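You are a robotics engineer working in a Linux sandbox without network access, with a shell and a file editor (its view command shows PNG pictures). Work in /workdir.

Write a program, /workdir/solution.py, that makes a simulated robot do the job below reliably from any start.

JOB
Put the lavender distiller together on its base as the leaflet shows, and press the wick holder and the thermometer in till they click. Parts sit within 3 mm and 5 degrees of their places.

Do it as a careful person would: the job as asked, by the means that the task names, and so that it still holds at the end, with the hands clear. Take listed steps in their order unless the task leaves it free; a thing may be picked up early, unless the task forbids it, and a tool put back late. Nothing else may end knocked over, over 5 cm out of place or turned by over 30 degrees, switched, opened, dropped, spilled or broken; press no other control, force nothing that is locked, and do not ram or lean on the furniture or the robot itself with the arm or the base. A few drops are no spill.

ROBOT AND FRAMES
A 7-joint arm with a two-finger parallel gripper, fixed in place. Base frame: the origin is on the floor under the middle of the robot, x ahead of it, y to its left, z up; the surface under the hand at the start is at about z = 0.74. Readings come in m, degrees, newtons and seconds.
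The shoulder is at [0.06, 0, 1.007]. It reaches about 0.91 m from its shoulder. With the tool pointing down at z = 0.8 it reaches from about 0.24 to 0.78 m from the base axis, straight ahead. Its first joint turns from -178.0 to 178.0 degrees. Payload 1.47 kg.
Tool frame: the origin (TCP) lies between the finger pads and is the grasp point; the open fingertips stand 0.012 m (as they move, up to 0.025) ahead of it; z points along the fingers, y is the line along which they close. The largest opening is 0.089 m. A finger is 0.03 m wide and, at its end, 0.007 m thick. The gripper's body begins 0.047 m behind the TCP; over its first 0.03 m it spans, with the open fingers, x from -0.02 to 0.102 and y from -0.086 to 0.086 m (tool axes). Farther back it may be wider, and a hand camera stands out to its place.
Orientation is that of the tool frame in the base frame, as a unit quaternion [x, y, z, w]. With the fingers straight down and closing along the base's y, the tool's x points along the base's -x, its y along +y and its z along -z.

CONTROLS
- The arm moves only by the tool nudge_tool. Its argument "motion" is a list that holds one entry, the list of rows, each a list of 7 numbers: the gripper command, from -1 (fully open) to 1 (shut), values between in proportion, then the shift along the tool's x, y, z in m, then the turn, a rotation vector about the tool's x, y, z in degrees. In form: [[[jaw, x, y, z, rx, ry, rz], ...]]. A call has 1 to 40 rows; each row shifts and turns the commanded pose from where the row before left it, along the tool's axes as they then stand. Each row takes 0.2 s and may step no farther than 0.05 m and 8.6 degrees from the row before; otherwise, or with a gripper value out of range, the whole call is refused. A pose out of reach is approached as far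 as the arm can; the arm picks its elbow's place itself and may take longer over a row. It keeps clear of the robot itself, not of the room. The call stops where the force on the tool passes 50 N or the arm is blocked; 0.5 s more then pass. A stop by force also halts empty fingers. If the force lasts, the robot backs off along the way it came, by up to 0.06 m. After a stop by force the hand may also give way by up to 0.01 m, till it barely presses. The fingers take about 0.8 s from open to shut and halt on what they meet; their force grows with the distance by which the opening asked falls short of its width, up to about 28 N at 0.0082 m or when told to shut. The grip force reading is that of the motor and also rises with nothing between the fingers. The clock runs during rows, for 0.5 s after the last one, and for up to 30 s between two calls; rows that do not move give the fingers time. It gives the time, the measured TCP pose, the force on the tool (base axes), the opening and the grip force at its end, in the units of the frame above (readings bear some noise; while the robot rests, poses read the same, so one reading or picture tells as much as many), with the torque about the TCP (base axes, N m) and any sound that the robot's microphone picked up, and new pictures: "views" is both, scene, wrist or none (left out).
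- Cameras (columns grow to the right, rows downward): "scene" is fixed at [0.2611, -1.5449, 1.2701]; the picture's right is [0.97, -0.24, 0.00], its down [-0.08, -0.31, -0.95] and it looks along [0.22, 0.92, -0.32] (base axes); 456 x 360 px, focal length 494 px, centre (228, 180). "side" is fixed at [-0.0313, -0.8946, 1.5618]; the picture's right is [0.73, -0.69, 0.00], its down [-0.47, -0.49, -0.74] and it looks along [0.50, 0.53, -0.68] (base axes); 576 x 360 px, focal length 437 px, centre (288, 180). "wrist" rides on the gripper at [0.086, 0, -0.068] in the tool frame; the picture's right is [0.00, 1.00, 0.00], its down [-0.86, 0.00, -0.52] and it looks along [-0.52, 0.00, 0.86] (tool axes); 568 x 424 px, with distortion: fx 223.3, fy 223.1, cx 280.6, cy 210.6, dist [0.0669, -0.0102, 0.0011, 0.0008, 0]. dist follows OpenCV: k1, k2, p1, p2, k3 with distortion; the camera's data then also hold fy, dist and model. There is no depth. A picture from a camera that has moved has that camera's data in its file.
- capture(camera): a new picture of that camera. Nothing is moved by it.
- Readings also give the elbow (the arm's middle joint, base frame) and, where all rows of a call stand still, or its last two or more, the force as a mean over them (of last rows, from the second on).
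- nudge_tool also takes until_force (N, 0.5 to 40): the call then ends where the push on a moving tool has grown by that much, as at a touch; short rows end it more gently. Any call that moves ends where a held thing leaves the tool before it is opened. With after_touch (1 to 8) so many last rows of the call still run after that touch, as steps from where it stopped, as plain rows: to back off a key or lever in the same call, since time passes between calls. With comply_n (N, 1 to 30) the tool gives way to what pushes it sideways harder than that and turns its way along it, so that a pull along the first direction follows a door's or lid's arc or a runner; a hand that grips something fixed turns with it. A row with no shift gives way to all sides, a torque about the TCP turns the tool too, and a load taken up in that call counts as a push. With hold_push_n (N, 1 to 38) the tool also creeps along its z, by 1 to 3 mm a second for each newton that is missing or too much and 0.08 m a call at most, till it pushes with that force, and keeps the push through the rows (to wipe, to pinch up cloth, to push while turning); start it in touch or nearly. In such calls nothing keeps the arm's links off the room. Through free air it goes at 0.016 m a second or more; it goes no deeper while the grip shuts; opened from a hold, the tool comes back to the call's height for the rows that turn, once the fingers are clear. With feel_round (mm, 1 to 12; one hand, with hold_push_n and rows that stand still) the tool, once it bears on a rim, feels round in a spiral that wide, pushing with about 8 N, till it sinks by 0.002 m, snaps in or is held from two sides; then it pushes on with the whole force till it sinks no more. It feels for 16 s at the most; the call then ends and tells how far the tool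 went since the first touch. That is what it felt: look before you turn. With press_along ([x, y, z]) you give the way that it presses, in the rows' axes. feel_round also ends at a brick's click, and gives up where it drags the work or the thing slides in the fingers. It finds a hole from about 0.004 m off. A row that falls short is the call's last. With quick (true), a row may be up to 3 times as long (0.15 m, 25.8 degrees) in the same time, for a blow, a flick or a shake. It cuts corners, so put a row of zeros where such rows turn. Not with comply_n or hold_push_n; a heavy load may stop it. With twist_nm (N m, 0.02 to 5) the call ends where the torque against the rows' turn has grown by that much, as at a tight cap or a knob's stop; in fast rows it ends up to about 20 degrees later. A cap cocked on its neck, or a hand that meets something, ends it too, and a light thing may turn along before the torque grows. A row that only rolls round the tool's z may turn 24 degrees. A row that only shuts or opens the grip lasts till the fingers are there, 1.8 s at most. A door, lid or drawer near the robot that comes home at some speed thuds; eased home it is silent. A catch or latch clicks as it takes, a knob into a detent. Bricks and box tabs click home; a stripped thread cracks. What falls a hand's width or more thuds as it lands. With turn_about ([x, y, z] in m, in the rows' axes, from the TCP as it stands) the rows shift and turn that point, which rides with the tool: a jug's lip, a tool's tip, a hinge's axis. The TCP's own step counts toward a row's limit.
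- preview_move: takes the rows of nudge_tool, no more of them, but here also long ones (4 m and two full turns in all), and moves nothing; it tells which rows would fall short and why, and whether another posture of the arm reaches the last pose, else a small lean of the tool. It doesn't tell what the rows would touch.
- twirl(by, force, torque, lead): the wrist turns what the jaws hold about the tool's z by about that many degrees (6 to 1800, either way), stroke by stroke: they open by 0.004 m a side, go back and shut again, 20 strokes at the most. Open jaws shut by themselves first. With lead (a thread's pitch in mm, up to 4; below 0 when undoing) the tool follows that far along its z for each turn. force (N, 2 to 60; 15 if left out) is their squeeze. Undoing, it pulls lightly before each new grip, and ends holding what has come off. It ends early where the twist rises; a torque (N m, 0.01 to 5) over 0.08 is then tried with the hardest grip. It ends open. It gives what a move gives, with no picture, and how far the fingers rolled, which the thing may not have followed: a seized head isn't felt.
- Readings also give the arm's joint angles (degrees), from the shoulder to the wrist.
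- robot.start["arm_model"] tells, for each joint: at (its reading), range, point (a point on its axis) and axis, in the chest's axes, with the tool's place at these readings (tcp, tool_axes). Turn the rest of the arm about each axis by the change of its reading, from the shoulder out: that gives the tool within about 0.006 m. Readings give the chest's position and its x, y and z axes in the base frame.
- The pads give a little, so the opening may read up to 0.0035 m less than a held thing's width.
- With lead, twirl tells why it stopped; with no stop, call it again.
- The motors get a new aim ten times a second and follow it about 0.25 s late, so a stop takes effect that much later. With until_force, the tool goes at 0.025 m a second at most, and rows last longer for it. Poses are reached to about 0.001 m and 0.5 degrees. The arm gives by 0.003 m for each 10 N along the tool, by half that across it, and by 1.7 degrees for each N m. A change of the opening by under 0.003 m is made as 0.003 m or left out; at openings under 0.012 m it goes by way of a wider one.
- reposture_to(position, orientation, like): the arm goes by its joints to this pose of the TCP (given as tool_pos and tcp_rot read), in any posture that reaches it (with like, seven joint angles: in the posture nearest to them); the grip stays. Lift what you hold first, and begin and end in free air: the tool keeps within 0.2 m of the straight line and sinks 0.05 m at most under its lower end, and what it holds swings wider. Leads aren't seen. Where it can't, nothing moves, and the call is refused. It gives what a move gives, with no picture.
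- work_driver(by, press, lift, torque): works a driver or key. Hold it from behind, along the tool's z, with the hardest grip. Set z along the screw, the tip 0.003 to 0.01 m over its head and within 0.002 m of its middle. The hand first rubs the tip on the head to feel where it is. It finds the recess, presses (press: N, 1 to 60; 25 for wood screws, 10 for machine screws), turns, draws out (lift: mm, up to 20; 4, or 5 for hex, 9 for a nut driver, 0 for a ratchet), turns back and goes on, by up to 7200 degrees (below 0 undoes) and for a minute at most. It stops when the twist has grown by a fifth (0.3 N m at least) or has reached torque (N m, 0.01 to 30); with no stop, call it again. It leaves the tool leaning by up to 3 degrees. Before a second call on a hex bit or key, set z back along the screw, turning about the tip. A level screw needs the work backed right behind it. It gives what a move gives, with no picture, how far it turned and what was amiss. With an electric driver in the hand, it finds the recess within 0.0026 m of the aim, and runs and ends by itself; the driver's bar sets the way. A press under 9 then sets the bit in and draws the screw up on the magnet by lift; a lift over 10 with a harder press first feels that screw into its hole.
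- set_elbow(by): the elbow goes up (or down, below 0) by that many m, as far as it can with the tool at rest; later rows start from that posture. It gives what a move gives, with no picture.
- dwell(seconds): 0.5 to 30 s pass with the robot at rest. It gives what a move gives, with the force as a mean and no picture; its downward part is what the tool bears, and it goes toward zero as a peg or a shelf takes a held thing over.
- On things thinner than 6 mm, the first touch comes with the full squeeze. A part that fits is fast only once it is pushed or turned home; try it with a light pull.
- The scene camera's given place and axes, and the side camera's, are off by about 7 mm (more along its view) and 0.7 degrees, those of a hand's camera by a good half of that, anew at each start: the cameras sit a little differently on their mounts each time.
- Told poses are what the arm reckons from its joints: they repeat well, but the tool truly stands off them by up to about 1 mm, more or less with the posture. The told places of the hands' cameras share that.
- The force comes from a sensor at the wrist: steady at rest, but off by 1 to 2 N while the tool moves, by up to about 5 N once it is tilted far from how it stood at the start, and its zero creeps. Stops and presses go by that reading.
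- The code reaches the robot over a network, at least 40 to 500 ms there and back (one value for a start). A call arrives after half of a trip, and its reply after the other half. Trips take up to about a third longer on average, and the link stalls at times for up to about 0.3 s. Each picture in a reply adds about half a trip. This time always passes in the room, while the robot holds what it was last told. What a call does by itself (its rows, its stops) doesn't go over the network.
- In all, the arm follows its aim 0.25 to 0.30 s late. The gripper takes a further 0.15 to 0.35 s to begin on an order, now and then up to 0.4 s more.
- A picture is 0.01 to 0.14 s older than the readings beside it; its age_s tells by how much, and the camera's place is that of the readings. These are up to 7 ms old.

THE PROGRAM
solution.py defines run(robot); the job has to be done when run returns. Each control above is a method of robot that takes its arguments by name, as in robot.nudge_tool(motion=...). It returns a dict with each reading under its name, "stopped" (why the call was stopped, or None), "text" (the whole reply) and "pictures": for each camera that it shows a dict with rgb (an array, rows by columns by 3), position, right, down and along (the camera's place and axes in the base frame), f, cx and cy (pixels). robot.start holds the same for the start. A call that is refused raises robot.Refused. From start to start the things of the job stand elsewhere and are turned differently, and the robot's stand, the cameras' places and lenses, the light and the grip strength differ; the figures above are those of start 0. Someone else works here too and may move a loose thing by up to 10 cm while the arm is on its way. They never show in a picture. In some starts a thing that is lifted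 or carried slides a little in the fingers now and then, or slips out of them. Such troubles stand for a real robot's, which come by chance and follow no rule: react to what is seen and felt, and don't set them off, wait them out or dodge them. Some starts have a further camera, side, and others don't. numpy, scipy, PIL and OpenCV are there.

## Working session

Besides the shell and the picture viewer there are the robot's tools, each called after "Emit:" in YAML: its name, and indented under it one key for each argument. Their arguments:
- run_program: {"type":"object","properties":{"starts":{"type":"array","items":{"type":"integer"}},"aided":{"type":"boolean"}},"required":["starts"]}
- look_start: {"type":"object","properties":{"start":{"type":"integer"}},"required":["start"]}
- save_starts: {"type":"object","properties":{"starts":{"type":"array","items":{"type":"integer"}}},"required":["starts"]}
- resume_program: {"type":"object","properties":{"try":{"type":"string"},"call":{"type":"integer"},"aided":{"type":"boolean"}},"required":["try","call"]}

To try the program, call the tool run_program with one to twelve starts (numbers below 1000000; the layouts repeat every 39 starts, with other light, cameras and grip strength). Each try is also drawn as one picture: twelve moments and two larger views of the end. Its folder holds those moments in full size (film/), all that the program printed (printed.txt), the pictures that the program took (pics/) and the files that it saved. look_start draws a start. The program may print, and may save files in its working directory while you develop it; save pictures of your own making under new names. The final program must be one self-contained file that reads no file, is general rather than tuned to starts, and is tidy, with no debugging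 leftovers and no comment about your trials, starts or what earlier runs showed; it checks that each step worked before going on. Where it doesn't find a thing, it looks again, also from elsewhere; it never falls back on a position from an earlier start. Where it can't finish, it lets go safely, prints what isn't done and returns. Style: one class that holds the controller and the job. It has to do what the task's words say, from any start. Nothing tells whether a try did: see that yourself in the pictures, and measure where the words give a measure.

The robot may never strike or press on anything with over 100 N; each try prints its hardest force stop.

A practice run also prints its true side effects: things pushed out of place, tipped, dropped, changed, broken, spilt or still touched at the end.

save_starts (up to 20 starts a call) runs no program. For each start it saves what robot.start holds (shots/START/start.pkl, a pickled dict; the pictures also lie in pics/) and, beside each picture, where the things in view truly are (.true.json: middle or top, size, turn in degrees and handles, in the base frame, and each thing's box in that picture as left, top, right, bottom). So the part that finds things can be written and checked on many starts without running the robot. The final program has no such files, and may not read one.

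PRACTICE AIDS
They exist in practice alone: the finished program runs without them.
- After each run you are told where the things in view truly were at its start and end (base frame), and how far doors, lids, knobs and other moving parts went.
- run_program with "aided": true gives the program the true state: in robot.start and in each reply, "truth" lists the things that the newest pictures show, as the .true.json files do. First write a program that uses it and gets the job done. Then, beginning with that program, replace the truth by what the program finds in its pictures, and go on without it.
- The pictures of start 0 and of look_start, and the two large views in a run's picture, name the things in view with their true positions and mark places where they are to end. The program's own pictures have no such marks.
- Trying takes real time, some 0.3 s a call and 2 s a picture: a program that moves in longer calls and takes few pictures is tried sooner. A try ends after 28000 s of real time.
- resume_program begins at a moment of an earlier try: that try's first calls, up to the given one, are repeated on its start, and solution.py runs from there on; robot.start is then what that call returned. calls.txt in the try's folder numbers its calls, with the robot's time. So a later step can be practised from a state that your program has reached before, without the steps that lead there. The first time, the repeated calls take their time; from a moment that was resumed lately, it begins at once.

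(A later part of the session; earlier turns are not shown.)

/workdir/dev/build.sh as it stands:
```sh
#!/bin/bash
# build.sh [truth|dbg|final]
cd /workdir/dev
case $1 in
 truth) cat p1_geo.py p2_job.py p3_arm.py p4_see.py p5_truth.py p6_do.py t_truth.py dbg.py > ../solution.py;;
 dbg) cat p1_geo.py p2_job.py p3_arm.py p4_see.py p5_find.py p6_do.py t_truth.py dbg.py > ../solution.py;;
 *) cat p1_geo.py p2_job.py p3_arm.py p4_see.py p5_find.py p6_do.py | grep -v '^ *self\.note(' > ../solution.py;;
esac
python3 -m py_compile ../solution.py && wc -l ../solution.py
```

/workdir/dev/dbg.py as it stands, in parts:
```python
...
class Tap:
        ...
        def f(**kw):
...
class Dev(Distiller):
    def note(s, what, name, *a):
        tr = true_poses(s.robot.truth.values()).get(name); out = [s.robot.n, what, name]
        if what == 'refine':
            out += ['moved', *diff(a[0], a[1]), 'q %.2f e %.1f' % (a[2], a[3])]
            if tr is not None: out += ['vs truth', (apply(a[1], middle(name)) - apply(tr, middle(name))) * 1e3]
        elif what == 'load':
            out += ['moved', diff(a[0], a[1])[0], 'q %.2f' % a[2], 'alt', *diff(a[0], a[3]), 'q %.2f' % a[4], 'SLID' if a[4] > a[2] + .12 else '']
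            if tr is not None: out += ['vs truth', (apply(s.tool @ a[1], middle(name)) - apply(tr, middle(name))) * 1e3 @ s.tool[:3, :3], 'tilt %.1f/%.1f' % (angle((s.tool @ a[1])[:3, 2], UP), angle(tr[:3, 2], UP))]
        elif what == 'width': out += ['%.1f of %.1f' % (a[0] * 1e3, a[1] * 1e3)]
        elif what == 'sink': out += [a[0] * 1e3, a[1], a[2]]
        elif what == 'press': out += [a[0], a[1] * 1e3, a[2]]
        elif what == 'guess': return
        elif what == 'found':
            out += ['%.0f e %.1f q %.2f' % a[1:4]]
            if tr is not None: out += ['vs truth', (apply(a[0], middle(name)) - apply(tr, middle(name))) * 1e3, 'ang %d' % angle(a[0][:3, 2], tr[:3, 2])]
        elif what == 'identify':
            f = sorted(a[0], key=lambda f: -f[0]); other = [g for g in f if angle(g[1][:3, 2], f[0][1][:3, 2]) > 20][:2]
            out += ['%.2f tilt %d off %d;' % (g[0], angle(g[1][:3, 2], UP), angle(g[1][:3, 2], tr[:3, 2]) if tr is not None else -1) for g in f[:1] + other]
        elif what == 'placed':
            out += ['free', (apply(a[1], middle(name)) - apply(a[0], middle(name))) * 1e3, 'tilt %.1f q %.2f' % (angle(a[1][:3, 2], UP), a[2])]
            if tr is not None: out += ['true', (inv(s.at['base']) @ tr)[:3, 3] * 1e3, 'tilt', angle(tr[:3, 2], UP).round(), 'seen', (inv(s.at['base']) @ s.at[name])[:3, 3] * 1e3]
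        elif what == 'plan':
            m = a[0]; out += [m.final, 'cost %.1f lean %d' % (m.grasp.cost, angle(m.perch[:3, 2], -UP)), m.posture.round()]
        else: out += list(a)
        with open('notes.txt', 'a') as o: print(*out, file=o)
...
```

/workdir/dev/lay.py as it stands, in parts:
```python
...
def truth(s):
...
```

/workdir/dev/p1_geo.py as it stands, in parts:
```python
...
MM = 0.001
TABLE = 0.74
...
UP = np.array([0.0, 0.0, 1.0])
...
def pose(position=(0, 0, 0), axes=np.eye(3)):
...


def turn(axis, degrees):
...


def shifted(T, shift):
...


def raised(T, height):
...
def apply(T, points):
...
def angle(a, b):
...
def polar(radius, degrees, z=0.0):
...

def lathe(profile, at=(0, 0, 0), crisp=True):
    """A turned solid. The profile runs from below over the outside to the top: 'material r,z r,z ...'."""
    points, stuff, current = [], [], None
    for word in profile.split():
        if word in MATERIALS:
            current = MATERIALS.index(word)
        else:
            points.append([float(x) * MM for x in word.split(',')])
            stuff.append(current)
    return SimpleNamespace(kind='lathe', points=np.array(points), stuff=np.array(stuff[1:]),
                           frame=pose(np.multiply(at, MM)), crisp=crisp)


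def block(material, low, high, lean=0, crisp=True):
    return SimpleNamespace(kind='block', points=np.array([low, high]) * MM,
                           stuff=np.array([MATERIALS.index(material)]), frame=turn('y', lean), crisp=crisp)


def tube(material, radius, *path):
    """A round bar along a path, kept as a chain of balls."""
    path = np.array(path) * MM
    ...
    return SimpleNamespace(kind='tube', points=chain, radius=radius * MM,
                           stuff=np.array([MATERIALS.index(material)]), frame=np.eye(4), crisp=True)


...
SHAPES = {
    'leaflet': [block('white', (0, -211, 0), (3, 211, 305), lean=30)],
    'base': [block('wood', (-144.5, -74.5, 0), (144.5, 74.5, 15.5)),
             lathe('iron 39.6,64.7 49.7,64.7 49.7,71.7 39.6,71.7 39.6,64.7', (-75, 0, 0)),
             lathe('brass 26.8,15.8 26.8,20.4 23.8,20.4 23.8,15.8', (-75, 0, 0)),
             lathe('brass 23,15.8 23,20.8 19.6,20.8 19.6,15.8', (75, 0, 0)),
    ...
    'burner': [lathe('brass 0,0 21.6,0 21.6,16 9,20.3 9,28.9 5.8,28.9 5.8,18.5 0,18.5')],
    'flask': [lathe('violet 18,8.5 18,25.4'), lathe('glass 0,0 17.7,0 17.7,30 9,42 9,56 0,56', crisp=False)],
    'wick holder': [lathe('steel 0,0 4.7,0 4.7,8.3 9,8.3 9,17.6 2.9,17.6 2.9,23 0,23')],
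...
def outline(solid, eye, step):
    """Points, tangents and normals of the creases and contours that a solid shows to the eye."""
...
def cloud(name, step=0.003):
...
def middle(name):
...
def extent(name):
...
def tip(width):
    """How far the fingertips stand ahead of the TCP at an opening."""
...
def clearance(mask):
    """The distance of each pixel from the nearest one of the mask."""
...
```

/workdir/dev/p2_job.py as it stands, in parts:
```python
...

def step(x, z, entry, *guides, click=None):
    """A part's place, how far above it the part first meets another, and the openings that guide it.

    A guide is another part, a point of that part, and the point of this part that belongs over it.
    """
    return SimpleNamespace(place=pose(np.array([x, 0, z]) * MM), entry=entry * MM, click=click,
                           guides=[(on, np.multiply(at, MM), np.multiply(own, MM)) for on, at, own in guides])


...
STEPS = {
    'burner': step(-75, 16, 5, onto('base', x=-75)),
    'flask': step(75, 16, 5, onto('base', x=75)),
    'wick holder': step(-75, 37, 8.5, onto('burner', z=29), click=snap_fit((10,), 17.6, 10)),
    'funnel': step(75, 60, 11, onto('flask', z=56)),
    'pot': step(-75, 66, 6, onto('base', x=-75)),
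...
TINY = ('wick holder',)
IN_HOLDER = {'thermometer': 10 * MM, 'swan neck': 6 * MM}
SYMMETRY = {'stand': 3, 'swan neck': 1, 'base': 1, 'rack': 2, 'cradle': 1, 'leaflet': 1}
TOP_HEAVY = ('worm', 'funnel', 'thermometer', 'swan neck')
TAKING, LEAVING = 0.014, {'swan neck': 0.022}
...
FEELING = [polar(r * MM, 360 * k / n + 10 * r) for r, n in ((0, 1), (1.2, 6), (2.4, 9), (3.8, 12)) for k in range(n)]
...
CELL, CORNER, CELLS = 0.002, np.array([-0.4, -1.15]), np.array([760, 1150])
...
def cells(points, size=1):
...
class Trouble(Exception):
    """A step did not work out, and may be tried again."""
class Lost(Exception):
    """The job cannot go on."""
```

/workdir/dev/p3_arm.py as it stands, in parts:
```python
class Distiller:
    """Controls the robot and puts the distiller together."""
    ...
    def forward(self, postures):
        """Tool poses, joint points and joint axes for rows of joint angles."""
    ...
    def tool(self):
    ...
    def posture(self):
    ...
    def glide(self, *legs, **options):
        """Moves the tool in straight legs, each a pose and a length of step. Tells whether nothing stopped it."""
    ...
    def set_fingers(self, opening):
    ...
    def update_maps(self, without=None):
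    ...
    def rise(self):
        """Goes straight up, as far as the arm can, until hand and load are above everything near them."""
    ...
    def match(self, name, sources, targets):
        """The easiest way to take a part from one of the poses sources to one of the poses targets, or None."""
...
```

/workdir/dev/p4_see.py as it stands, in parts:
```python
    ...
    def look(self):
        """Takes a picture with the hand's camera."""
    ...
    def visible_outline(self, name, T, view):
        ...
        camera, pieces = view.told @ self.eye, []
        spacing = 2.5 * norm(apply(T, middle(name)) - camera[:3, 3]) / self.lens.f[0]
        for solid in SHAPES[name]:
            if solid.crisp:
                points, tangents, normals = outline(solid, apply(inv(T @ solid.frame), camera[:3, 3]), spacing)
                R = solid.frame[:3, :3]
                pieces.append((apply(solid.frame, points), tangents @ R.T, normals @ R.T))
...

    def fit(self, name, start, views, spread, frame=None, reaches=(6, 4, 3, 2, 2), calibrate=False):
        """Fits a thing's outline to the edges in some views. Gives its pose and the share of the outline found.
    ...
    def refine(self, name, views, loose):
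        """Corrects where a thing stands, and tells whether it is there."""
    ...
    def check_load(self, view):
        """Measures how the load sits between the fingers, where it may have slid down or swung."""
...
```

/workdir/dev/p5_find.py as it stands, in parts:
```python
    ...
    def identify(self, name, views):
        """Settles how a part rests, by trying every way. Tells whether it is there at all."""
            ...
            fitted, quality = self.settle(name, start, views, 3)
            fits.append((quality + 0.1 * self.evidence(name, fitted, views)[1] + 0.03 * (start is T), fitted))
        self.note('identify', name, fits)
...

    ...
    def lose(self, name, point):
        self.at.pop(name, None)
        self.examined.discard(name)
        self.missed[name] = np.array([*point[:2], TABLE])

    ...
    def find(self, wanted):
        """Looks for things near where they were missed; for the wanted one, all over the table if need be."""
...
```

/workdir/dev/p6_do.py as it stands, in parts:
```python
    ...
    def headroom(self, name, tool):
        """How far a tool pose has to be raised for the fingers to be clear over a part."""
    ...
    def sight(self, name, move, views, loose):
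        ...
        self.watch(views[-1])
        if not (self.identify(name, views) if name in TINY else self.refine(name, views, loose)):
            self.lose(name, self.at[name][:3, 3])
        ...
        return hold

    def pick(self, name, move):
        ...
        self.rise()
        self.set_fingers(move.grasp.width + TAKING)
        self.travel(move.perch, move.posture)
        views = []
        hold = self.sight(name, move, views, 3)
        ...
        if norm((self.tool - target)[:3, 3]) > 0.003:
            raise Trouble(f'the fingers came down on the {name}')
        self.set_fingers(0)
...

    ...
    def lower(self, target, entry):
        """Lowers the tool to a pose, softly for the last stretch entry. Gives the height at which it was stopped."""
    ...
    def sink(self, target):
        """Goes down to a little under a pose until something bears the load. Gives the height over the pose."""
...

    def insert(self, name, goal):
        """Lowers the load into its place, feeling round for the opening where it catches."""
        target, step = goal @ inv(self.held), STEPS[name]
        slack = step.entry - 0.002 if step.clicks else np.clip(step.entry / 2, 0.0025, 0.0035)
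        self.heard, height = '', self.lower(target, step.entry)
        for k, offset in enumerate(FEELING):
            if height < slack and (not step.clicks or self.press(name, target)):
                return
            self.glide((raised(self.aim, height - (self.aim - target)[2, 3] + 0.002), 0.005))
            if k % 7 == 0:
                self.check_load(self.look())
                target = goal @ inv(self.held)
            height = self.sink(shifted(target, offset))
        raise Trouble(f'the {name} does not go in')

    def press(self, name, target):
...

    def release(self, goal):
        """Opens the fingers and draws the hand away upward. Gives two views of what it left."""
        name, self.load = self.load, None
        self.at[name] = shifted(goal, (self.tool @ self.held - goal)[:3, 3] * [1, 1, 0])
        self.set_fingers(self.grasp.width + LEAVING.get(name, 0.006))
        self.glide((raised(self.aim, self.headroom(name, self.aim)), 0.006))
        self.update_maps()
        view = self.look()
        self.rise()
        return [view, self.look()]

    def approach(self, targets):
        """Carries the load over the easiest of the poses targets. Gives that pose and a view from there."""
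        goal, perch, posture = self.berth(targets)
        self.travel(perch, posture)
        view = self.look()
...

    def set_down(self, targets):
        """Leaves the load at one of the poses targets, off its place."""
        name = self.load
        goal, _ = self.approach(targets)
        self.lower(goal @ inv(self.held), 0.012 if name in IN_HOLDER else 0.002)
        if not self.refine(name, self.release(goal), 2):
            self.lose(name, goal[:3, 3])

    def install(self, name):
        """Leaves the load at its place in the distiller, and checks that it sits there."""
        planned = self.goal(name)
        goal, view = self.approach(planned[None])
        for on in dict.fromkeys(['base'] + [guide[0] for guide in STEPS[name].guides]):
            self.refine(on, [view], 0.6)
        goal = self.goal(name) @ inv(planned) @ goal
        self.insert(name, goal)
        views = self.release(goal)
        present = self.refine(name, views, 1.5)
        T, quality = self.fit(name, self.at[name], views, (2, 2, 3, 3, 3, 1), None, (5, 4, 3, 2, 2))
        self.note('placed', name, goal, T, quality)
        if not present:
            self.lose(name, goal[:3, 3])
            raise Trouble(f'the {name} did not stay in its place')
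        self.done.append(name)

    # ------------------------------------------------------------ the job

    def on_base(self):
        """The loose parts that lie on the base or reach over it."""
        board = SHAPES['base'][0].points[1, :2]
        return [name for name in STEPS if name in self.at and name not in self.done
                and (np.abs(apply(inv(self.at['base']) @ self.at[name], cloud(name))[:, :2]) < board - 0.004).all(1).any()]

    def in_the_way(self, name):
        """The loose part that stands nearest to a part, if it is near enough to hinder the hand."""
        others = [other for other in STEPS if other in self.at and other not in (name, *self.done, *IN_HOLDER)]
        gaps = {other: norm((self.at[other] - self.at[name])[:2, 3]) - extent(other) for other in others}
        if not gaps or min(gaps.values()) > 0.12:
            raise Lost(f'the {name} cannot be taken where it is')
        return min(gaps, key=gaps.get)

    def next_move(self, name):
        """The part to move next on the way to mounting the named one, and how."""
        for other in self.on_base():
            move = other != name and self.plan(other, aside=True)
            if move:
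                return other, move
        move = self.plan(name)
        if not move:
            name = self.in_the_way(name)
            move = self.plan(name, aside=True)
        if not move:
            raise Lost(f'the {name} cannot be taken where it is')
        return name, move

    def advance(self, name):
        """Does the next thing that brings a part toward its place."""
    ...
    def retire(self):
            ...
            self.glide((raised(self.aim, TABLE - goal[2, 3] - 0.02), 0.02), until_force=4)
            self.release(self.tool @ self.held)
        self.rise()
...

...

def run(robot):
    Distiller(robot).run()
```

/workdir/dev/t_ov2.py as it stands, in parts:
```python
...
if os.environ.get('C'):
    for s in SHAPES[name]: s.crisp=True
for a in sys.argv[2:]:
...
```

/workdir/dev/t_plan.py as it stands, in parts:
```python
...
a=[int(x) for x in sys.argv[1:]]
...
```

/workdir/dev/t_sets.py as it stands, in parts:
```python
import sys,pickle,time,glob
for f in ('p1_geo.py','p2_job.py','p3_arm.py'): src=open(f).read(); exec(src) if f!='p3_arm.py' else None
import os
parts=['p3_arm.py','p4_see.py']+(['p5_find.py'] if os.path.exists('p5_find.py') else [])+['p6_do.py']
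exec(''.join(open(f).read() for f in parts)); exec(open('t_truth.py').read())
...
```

View /tmp/o.png

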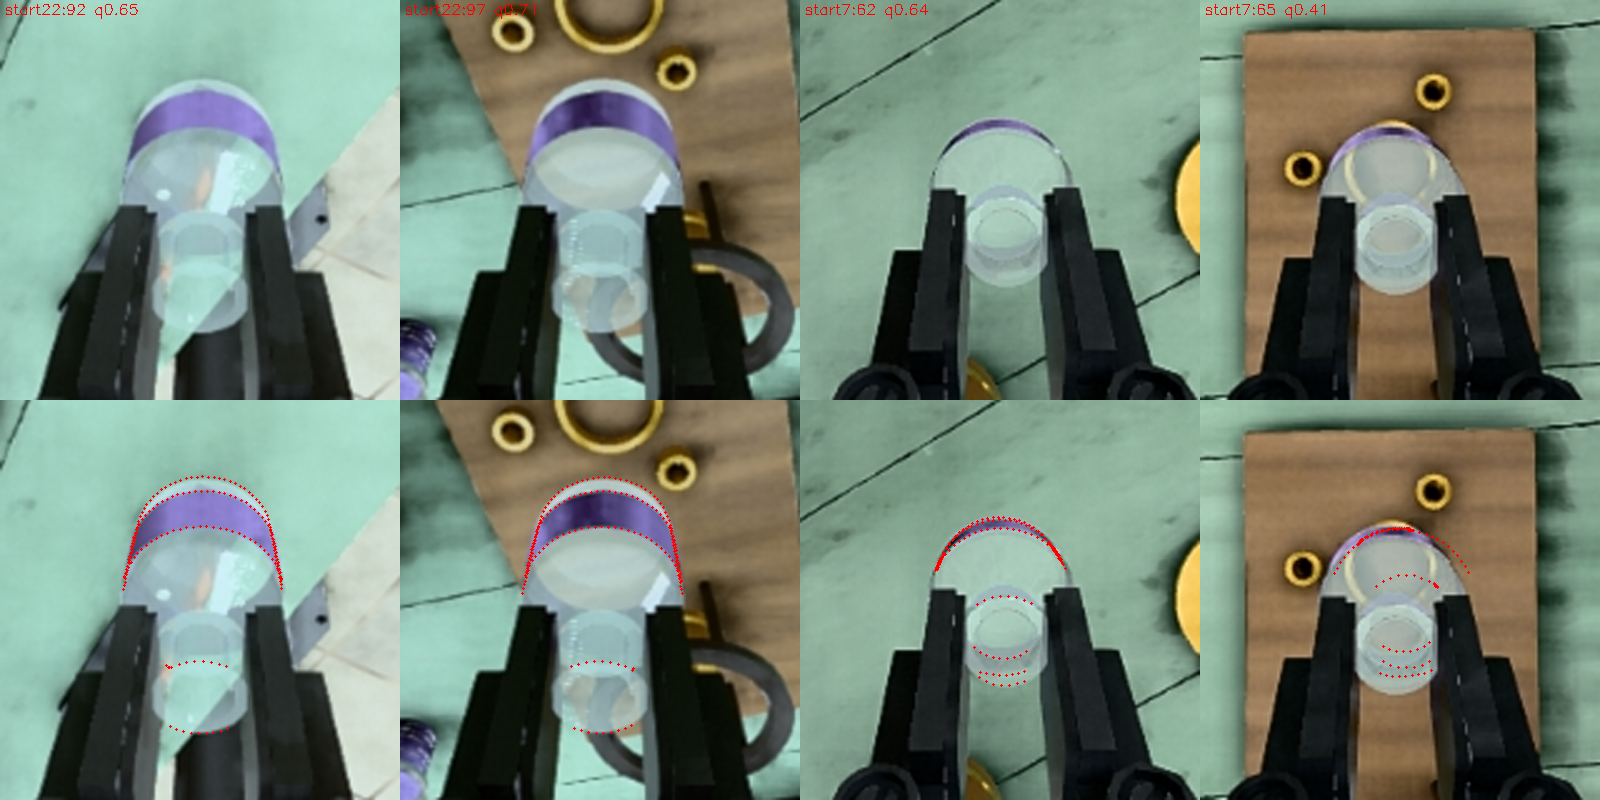

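```bash
cd /workdir/dev && cat > /tmp/ed.py <<'E'
def sub(f,a,b,n=1):
    s=open(f).read(); assert s.count(a)>=1,(f,a); open(f,'w').write(s.replace(a,b) if n==0 else s.replace(a,b,n))
def method(f,name,new):
    s=open(f).read(); i=s.index('    def %s('%name); j=s.find('\n    def ',i+5); k=s.find('\n    # ----',i); m=s.find('\n    @',i); e=s.find('\n\ndef ',i)
    j=min([x for x in (j,k,m,e) if x>0] or [len(s)])
    open(f,'w').write(s[:i]+new.strip('\n')+'\n'+s[j:] if new.strip() else s[:i]+s[j+1:])
E
python3 - <<'E'
exec(open('/tmp/ed.py').read())
sub('p1_geo.py','''def lathe(profile, at=(0, 0, 0), crisp=True):
    """A turned solid. The profile runs from below over the outside to the top: 'material r,z r,z ...'."""''','''def lathe(profile, at=(0, 0, 0), sharp=np.inf):
    """A turned solid. The profile runs from below over the outside to the top: 'material r,z r,z ...'.

    Its edges show in pictures up to the distance sharp.
    """''')
sub('p1_geo.py','frame=pose(np.multiply(at, MM)), crisp=crisp)','frame=pose(np.multiply(at, MM)), sharp=sharp * MM)')
sub('p1_geo.py','def block(material, low, high, lean=0, crisp=True):','def block(material, low, high, lean=0):')
sub('p1_geo.py',"frame=turn('y', lean), crisp=crisp)","frame=turn('y', lean), sharp=np.inf)")
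sub('p1_geo.py',"frame=np.eye(4), crisp=True)","frame=np.eye(4), sharp=np.inf)")
sub('p1_geo.py',"9,56 0,56', crisp=False)","9,56 0,56', sharp=170)")
sub('p1_geo.py',"crisp=False","sharp=0",0)
sub('p4_see.py','''        spacing = 2.5 * norm(apply(T, middle(name)) - camera[:3, 3]) / self.lens.f[0]
        for solid in SHAPES[name]:
            if solid.crisp:
                points, tangents, normals = outline(solid, apply(inv(T @ solid.frame), camera[:3, 3]), spacing)
''','''        distance = norm(apply(T, middle(name)) - camera[:3, 3])
        for solid in SHAPES[name]:
            if distance < solid.sharp:
                eye = apply(inv(T @ solid.frame), camera[:3, 3])
                points, tangents, normals = outline(solid, eye, 2.5 * distance / self.lens.f[0])
''')
sub('t_ov2.py','s.crisp=True','s.sharp=9')
# job table
sub('p2_job.py','''def step(x, z, entry, *guides, click=None):
    """A part's place, how far above it the part first meets another, and the openings that guide it.
''','''def step(x, z, rims, *guides, click=None):
    """A part's place, the heights above it at which the part may catch on a rim, and the openings that guide it.
''')
sub('p2_job.py','entry=entry * MM, click=click,','rims=np.multiply(rims, MM), click=click,')
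s=open('p2_job.py').read()
import re
s=re.sub(r"step\((-?[\d.]+), ([\d.]+), ([\d.]+),",lambda m:"step(%s, %s, [%s],"%(m[1],m[2],{'50':'12, 50','30':'5.5, 30'}.get(m[3],m[3])),s)
open('p2_job.py','w').write(s)

method('p3_arm.py','spots','''
    def spots(self, name, rest, turns, shun=None):
        """Poses for a part in the given rest on free patches of the table, well away from the point shun."""
        points = np.array([polar(r, a, TABLE) for r in np.arange(0.3, 0.64, 0.02) for a in range(-120, 121, 3)])
        points += self.pivots[0] * [1, 1, 0]
        usable = (clearance(~self.ground)[cells(points, 5)] > 8) & (shun is None or norm(points - shun, axis=1) > 0.22)
        room, chosen = clearance(self.maps.tight > TABLE + 0.002)[cells(points)] * CELL * usable, []
        needed = 0.035 + norm(apply(rest, cloud(name))[:, :2], axis=1).max()
        for k in np.argsort(-room):
            if room[k] > needed and len(chosen) < 24 and all(norm(points[k] - p) > 0.055 for p in chosen):
                chosen.append(points[k])
        if not chosen:
            raise Trouble('there is no free patch on the table')
        return np.array([pose(p) @ turn('z', 360 * k / turns) @ rest for p in chosen for k in range(turns)])
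''')
method('p3_arm.py','plan','''
    def stages(self, name, tilt):
        """Sets of poses that bring a part with some tilt nearer to its place, the best first."""
        yield self.goal(name)[None]
        for rest in rests(name) if name not in SYMMETRY else [np.eye(4)]:
            upright = rest[2, 2] > 0.99
            if angle(rest[:3, 2], UP) < tilt - 30 and (name not in TOP_HEAVY if upright else tilt > 100):
                yield self.spots(name, rest, 1 if upright else 12)

    def plan(self, name, shun=None):
        """The next move for a part: toward its place, else to a free patch from which it can go on, else None.

        With shun, the part is only to be moved away from that point.
        """
        self.update_maps(without=name)
        here, move = self.at[name][None], None
        tilt = angle(here[0, :3, 2], UP)
        stages, rest = list(self.stages(name, tilt)), min(rests(name), key=lambda T: abs(angle(T[:3, 2], UP) - tilt))
        for targets in stages if shun is None else ():
            move = move or self.match(name, here, targets)
        for targets in stages if tilt > 30 or name not in TOP_HEAVY else ():
            later = None if move else self.match(name, self.spots(name, rest, 12, shun), targets)
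            move = move or later and self.match(name, here, later.sources)
        if move:
            move.final = move.targets is stages[0]
        return move
''')
sub('p6_do.py','''        if not (self.identify(name, views) if name in TINY else self.refine(name, views, loose)):''','''        if not self.refine(name, views, loose):''')
sub('p6_do.py','''            raise Trouble(f'the fingers came down on the {name}')''','''            self.examined.discard(name)
            raise Trouble(f'the fingers came down on the {name}')''')
sub('p6_do.py','''            self.set_fingers(move.grasp.width + TAKING)
            raise Trouble(f'the fingers missed''','''            self.set_fingers(move.grasp.width + TAKING)
            self.examined.discard(name)
            raise Trouble(f'the fingers missed''')
method('p6_do.py','insert','''
    def insert(self, name, goal):
        """Lowers the load into its place, feeling round for the opening where it catches."""
        target, step = goal @ inv(self.held), STEPS[name]
        height = self.lower(target, step.rims[-1])
        for k, offset in enumerate(FEELING):
            if height < (min(step.rims[0] - 0.0018, 0.008) if step.click or k > 6 else min(step.rims[0] / 2, 0.0035)):
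                return
            self.glide((raised(self.aim, height - (self.aim - target)[2, 3] + 0.002), 0.005))
            if k % 7 == 0:
                self.check_load(self.look())
                target = goal @ inv(self.held)
            height = self.sink(shifted(target, offset))
        raise Trouble(f'the {name} does not go in')
''')
method('p6_do.py','press','''
    def press(self, forces):
        """Pushes down, harder and harder, and tells whether something clicked.

        The rows follow the way in which the joints give under the push, so that the tool stays over its spot.
        """
        start, self.heard = self.aim, ''
        (tool,), (points,), (axes,) = self.forward(self.posture[None])
        levers = np.cross(axes, tool[:3, 3] - points)[:, 2]
        for force in forces:
            depth = 0.010 + 0.0004 * force
            way = self.forward((self.posture - np.degrees(levers * depth / (levers @ levers)))[None])[0][0]
            way = way @ inv(self.forward(self.posture[None])[0][0])
            self.glide((way @ start, 0.0012), until_force=force)
            start = raised(start, (self.tool - start)[2, 3])
            self.note('press', self.load, force, (self.tool - start)[:3, 3], self.heard, self.tool[2, 3], self.state['ft_force'])
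            self.glide((start, 0.004))
            if 'snap' in self.heard or 'click' in self.heard:
                return True
        return False

    def press_home(self, name):
        """Presses a part that sits in its opening with the fingertips, and tells whether it clicked."""
        click = STEPS[name].click
        slope, face = self.aim[2, 0], apply(self.at[name], UP * click.face)
        edge = np.array([-0.014 * np.sign(slope) * (abs(slope) > 0.05), 0, tip(click.gap)])
        target = shifted(self.aim, face - apply(self.aim, edge))
        over = raised(target, apply(self.at[name], cloud(name))[:, 2].max() - face[2] + 0.008)
        self.opening = click.gap
        self.glide((raised(self.aim, max((over - self.aim)[2, 3], 0)), 0.006))
        self.glide((over, 0.006), until_force=5)
        return abs(self.sink(target) - 0.003) < 0.0065 and self.press((26, 35))
''')
method('p6_do.py','release','''
    def release(self, goal):
        """Opens the fingers and draws them off the part, upward. Gives a view of what they left."""
        name, self.load = self.load, None
        self.at[name] = shifted(goal, (self.tool @ self.held - goal)[:3, 3] * [1, 1, 0])
        self.set_fingers(self.grasp.width + LEAVING.get(name, 0.006))
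        self.glide((raised(self.aim, self.headroom(name, self.aim)), 0.006))
        self.update_maps()
        return self.look()

    def step_back(self):
        """Takes the hand up and gives a view from there."""
        self.rise()
        return self.look()
''')
method('p6_do.py','set_down','''
    def set_down(self, targets):
        """Leaves the load at one of the poses targets, off its place."""
        name = self.load
        goal, _ = self.approach(targets)
        self.lower(goal @ inv(self.held), 0.012 if name in IN_HOLDER else 0.004)
        view = self.release(goal)
        if name in TINY:
            self.examined.discard(name)
        elif not self.refine(name, [view, self.step_back()], 2):
            self.lose(name, goal[:3, 3])
''')
method('p6_do.py','install','''
    def install(self, name):
        """Leaves the load at its place in the distiller, and checks that it sits there."""
        planned, step = self.goal(name), STEPS[name]
        goal, view = self.approach(planned[None])
        for on in dict.fromkeys(['base'] + [guide[0] for guide in step.guides]):
            self.refine(on, [view], 0.6)
        goal = self.goal(name) @ inv(planned) @ goal
        self.insert(name, goal)
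        fast = not step.click or self.press(step.click.pushes)
        views = [self.release(goal)]
        for _ in range(3):
            fast = fast or self.press_home(name)
        views.append(self.step_back())
        present = self.refine(name, views, 1.5)
        T, quality = self.fit(name, self.at[name], views, (2, 2, 3, 3, 3, 1), None, (5, 4, 3, 2, 2))
        self.note('placed', name, goal, T, quality)
        if not present:
            self.lose(name, goal[:3, 3])
            raise Trouble(f'the {name} did not stay in its place')
        if not fast:
            raise Lost(f'the {name} does not click')
        self.done.append(name)
''')
method('p6_do.py','in_the_way','''
    def in_the_way(self, name):
        """The nearest of the loose parts that keep the hand from a part."""
        others = [other for other in STEPS if other in self.at and other not in (name, *self.done, *IN_HOLDER)]
        others.sort(key=lambda other: norm((self.at[other] - self.at[name])[:2, 3]) - extent(other))
        known = self.at
        try:
            for count in range(1, min(len(others), 3) + 1):
                self.at = {other: T for other, T in known.items() if other not in others[:count]}
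                if self.plan(name):
                    return others[count - 1]
        finally:
            self.at = known
        raise Lost(f'the {name} cannot be taken where it is')
''')
method('p6_do.py','next_move','''
    def next_move(self, name):
        """The part to move next on the way to mounting the named one, and how."""
        for other in self.on_base():
            move = other != name and self.plan(other, shun=self.at['base'][:3, 3])
            if move:
                return other, move
        part, move = name, self.plan(name)
        if not move:
            part = self.in_the_way(name)
            move = self.plan(part, shun=self.at[name][:3, 3])
        if not move:
            raise Lost(f'the {name} cannot be taken where it is')
        return part, move
''')
sub('p6_do.py','''            self.release(self.tool @ self.held)''','''            self.release(self.tool @ self.held)''')
sub('p5_find.py',"+ 0.03 * (start is T)","+ 0.04 * (start is T)")
sub('dbg.py',"out += [a[0], a[1] * 1e3, a[2]]","out += [a[0], a[1] * 1e3, a[2], 'z %.4f' % a[3], a[4], 'true z', [t['foot_top_z'] for t in s.robot.truth.values() if t['name'] in ('wick holder', 'thermometer')]]")
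sub('dbg.py','''def run(robot):''','''    tries = 0
    def advance(s, name):
        try: Distiller.advance(s, name)
        except Trouble as e:
            s.tries += 1
            if s.tries > 7: raise Lost('DBG ABORT ' + str(e))
            raise
        if s.robot.n > 900: raise Lost('DBG ABORT calls')
def run(robot):''')
sub('dbg.py',"''.join" if False else "        elif what == 'guess': return","        elif what == 'guess' or what == 'found' and s.robot.n < 30: return")
E
sed -n '/^STEPS/,/^}/p' p2_job.py; cat t_plan.py | head -40; export OMP_NUM_THREADS=1; N=100 python3 t_load.py 013_start22 013_start7 | grep flask
```

```text
STEPS = {
    'burner': step(-75, 16, [5], onto('base', x=-75)),
    'flask': step(75, 16, [5], onto('base', x=75)),
    'wick holder': step(-75, 37, [8.5], onto('burner', z=29), click=snap_fit((10,), 17.6, 10)),
    'funnel': step(75, 60, [11], onto('flask', z=56)),
    'pot': step(-75, 66, [6], onto('base', x=-75)),
    'stand': step(75, 16, [12], onto('base', x=75)),
    'sieve': step(-75, 138.7, [12], onto('pot', z=85)),
    'bucket': step(75, 112, [5], onto('stand', z=102)),
    'column': step(-75, 142, [9], onto('pot', z=85)),
    'worm': step(75, 99, [18], onto('bucket', z=8)),
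    'basket': step(-75, 166, [12, 50], onto('column', z=72)),
    'lid': step(75, 184.3, [5.5, 30], onto('worm', z=115)),
    'helmet': step(-75, 205.2, [9], onto('column', z=72)),
    'swan neck': step(0, 200.2, [14], ('helmet', (0, 0, 70), (-75, 0, 0)), ('worm', (0, 0, 115), (75, 0, 0))),
    'thermometer': step(25.5, 280, [10], onto('swan neck', x=25.5, z=90), click=snap_fit((10, 18, 26), 51.5, 0)),
}
exec(open('t_dbg.py').read())
def trial(s,verbose):
    D=setup(s)
    out=[];t0=time.time()
    todo=[(n,False) for n in STEPS]
    if s in WORM: todo=[('worm',True)]+todo
    for n,aside in todo:
        for k in range(4):
            t=time.time()
            m=D.plan(n,aside)
            if not m: out.append(f'FAIL {n}'); D.at[n]=D.goal(n); break
            held=inv(m.hold); sym=SYMMETRY.get(n,24)
            goals=(m.targets[:,None]@SPINS[::24//sym]).reshape(-1,4,4)
            c,p,q=D.stance(n,goals@m.hold,m.grasp.width,LEAVING.get(n,.006),apply(held,cloud(n,.008)))
            k=c.argmin()
            D.state['joint angles']=m.posture; D.load=n; D.held=held; D.grasp=m.grasp
            way=D.route(q[k]); D.load=None
            lean=lambda T:int(angle(T[:3,2],-UP))
            if verbose: print(n,m.final,'cost %.1f'%m.grasp.cost,'lean',lean(m.perch),lean(p[k]),m.posture.round(),q[k].round(),'way',None if way is None else len(way),'%.1f %.1fs'%(c[k],time.time()-t))
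            if way is None: out.append(f'NOWAY {n}')
            if lean(p[k])>17 or lean(m.perch)>17 or not m.final or m.grasp.cost>2: out.append(f'{n[:5]}{"" if m.final else "*"}:{lean(m.perch)}/{lean(p[k])}')
            D.at[n]=goals[k]
            if m.final or aside: break
        else: out.append(f'LOOP {n}')
    print(s,'%.0fs'%(time.time()-t0),' '.join(out),flush=True)
a=[int(x) for x in sys.argv[1:]]
for s in a: trial(s,len(a)==1)
start22 92 flask [-0.5  0.5 -0.1] q0.67/0.69 t1 | [-0.2 -0.2  2.6] q0.61/0.65 t0 | [-0.5  0.4  0.6] q0.31/0.65 t1
start22 97 flask [-0.5  0.1  0. ] q0.70/0.71 t1 | [ 0.4 -0.1  3. ] q0.64/0.72 t0 | [-0.6  0.1  0.3] q0.33/0.71 t1
start7 62 flask [-0.3 -0.1  0.3] q0.56/0.58 t0 | [-0.3 -0.1  2.6] q0.63/0.63 t0 | [-0.1 -0.1  6. ] q0.61/0.63 t0
start7 65 flask [-0.  -0.1  0. ] q0.40/0.42 t0 | [-0.  -0.1  3. ] q0.40/0.43 t0 | [-0.1 -0.1  6. ] q0.40/0.42 t0
```

```bash
cd /workdir/dev && export OMP_NUM_THREADS=1 && sed -i "s/m=D.plan(n,aside)/m=D.plan(n,D.at['base'][:3,3] if aside else None)/" t_plan.py && (python3 t_plan.py 22 19 & python3 t_plan.py 38 7; wait) && ./build.sh dbg
```

```text
38 8s wick *:0/0 wick *:65/23 funne:6/56 helme:24/24
22 9s worm*:0/0 wick *:0/0 wick *:65/24 worm:34/56
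19 9s wick *:0/0 wick *:65/23 stand:32/31 bucke:40/40 worm:24/24 lid:24/24 therm:24/24
7 13s flask:24/24 wick *:0/0 wick *:65/24 funne:24/24 stand:31/32 bucke:39/40 worm:31/32 lid:32/32 swan :20/20 therm:32/31
1606 ../solution.py
```

Emit:
run_program:
  starts: [22,7]
  aided: true

```text
start 22: the program ran to its end; ended at 951 s after 500 calls; force stops 0; side effects: none; picture: runs/014_start22/film.png
truly, at the start (base frame, m): distiller base middle [0.653, -0.122, 0.776], turned 2.0 degrees; spirit burner middle [0.325, -0.276, 0.754], turned 42.0 degrees; oil flask middle [0.381, -0.601, 0.768], turned -61.0 degrees; small funnel middle [0.388, 0.069, 0.755], turned -120.0 degrees; cooler stand middle [0.619, -0.309, 0.791], turned 113.0 degrees; copper pot middle [0.706, 0.053, 0.782], turned -70.0 degrees; sieve plate middle [0.338, 0.177, 0.75], turned -73.0 degrees; copper column middle [0.547, 0.248, 0.776], turned 91.0 degrees; lavender basket middle [0.527, 0.07, 0.768], turned -71.0 degrees; onion helmet middle [0.52, 0.371, 0.775], turned 125.0 degrees; cooling bucket middle [0.426, -0.266, 0.779], turned 17.0 degrees; copper worm middle [0.473, -0.063, 0.767], turned -82.0 degrees; bucket lid middle [0.505, -0.539, 0.751], turned 36.0 degrees; swan neck middle [0.345, -0.465, 0.8], turned -90.0 degrees; wick holder middle [0.332, 0.26, 0.749], turned -179.0 degrees; thermometer middle [0.38, -0.19, 0.776], turned -90.0 degrees
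truly, at the end (base frame, m): distiller base middle [0.653, -0.122, 0.776], turned 2.0 degrees; spirit burner middle [0.577, -0.125, 0.77], turned 54.0 degrees; oil flask middle [0.727, -0.12, 0.784], turned -15.0 degrees; small funnel middle [0.727, -0.119, 0.815], turned -133.0 degrees; cooler stand middle [0.727, -0.12, 0.807], turned 122.0 degrees; copper pot middle [0.577, -0.124, 0.848], turned -84.0 degrees; sieve plate middle [0.576, -0.124, 0.889], turned 108.0 degrees; copper column middle [0.577, -0.124, 0.918], turned 47.0 degrees; lavender basket middle [0.577, -0.125, 0.934], turned -99.0 degrees; onion helmet middle [0.576, -0.125, 0.98], turned 66.0 degrees; cooling bucket middle [0.727, -0.119, 0.891], turned 93.0 degrees; copper worm middle [0.726, -0.118, 0.896], turned -89.0 degrees; bucket lid middle [0.727, -0.118, 0.935], turned 97.0 degrees; swan neck middle [0.645, -0.231, 0.757], turned -102.0 degrees; thermometer middle [0.38, -0.19, 0.776], turned -90.0 degrees; leaflet middle [0.838, -0.489, 0.873], turned -95.0 degrees
wick holder: the wick holder cannot be set down as it is held
wick holder: the wick holder cannot be set down as it is held
wick holder: the wick holder cannot be set down as it is held
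swan neck: the swan neck slipped out of the fingers
the swan neck cannot be taken where it is
Not done: swan neck, thermometer
calls 500 pics 154 real 1400 cpu 798 sim 951.0 eye [2.9 0.5 7.9] [-0.4 -0.1 -0.1]

start 7: the program ran to its end; ended at 1071 s after 617 calls; force stops 0; side effects: none; picture: runs/014_start7/film.png
truly, at the start (base frame, m): distiller base middle [0.563, 0.526, 0.776], turned 40.0 degrees; spirit burner middle [0.174, 0.432, 0.754], turned -135.0 degrees; oil flask middle [0.786, 0.173, 0.768], turned 126.0 degrees; small funnel middle [0.341, 0.424, 0.755], turned 144.0 degrees; cooler stand middle [0.659, 0.318, 0.791], turned 118.0 degrees; copper pot middle [0.266, 0.5, 0.782], turned -33.0 degrees; sieve plate middle [0.356, 0.232, 0.75], turned -123.0 degrees; copper column middle [0.158, 0.609, 0.776], turned 29.0 degrees; lavender basket middle [0.271, 0.346, 0.768], turned 124.0 degrees; onion helmet middle [0.321, 0.651, 0.775], turned -114.0 degrees; cooling bucket middle [0.618, 0.168, 0.779], turned -30.0 degrees; copper worm middle [0.45, 0.13, 0.797], turned -153.0 degrees; bucket lid middle [0.782, 0.031, 0.751], turned 112.0 degrees; swan neck middle [0.644, -0.014, 0.8], turned -45.0 degrees; wick holder middle [0.484, 0.347, 0.749], turned -162.0 degrees; thermometer middle [0.474, 0.205, 0.776], turned -45.0 degrees
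truly, at the end (base frame, m): distiller base middle [0.563, 0.526, 0.776], turned 40.0 degrees; spirit burner middle [0.506, 0.477, 0.77], turned -124.0 degrees; oil flask middle [0.62, 0.574, 0.784], turned 152.0 degrees; small funnel middle [0.62, 0.575, 0.815], turned 124.0 degrees; cooler stand middle [0.618, 0.574, 0.807], turned 122.0 degrees; copper pot middle [0.506, 0.477, 0.848], turned -67.0 degrees; sieve plate middle [0.507, 0.478, 0.889], turned -142.0 degrees; copper column middle [0.505, 0.477, 0.918], turned -6.0 degrees; lavender basket middle [0.506, 0.478, 0.934], turned 89.0 degrees; onion helmet middle [0.505, 0.477, 0.98], turned -148.0 degrees; cooling bucket middle [0.618, 0.574, 0.891], turned -2.0 degrees; copper worm middle [0.619, 0.574, 0.896], turned -132.0 degrees; bucket lid middle [0.618, 0.574, 0.935], turned 180.0 degrees; swan neck middle [0.561, 0.526, 0.994], turned 41.0 degrees; thermometer middle [0.58, 0.542, 1.046], turned -35.0 degrees
stand: the stand does not go in
stand: the stand did not stay in its place
stand: the stand did not stay in its place
lid: the fingers missed the lid
lid: what looked like the lid is something else
The distiller is assembled.
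calls 617 pics 171 real 839 cpu 88 sim 1070.9 eye [-2.4  0.1  0.7] [-0.  -0.2  0.6]
```

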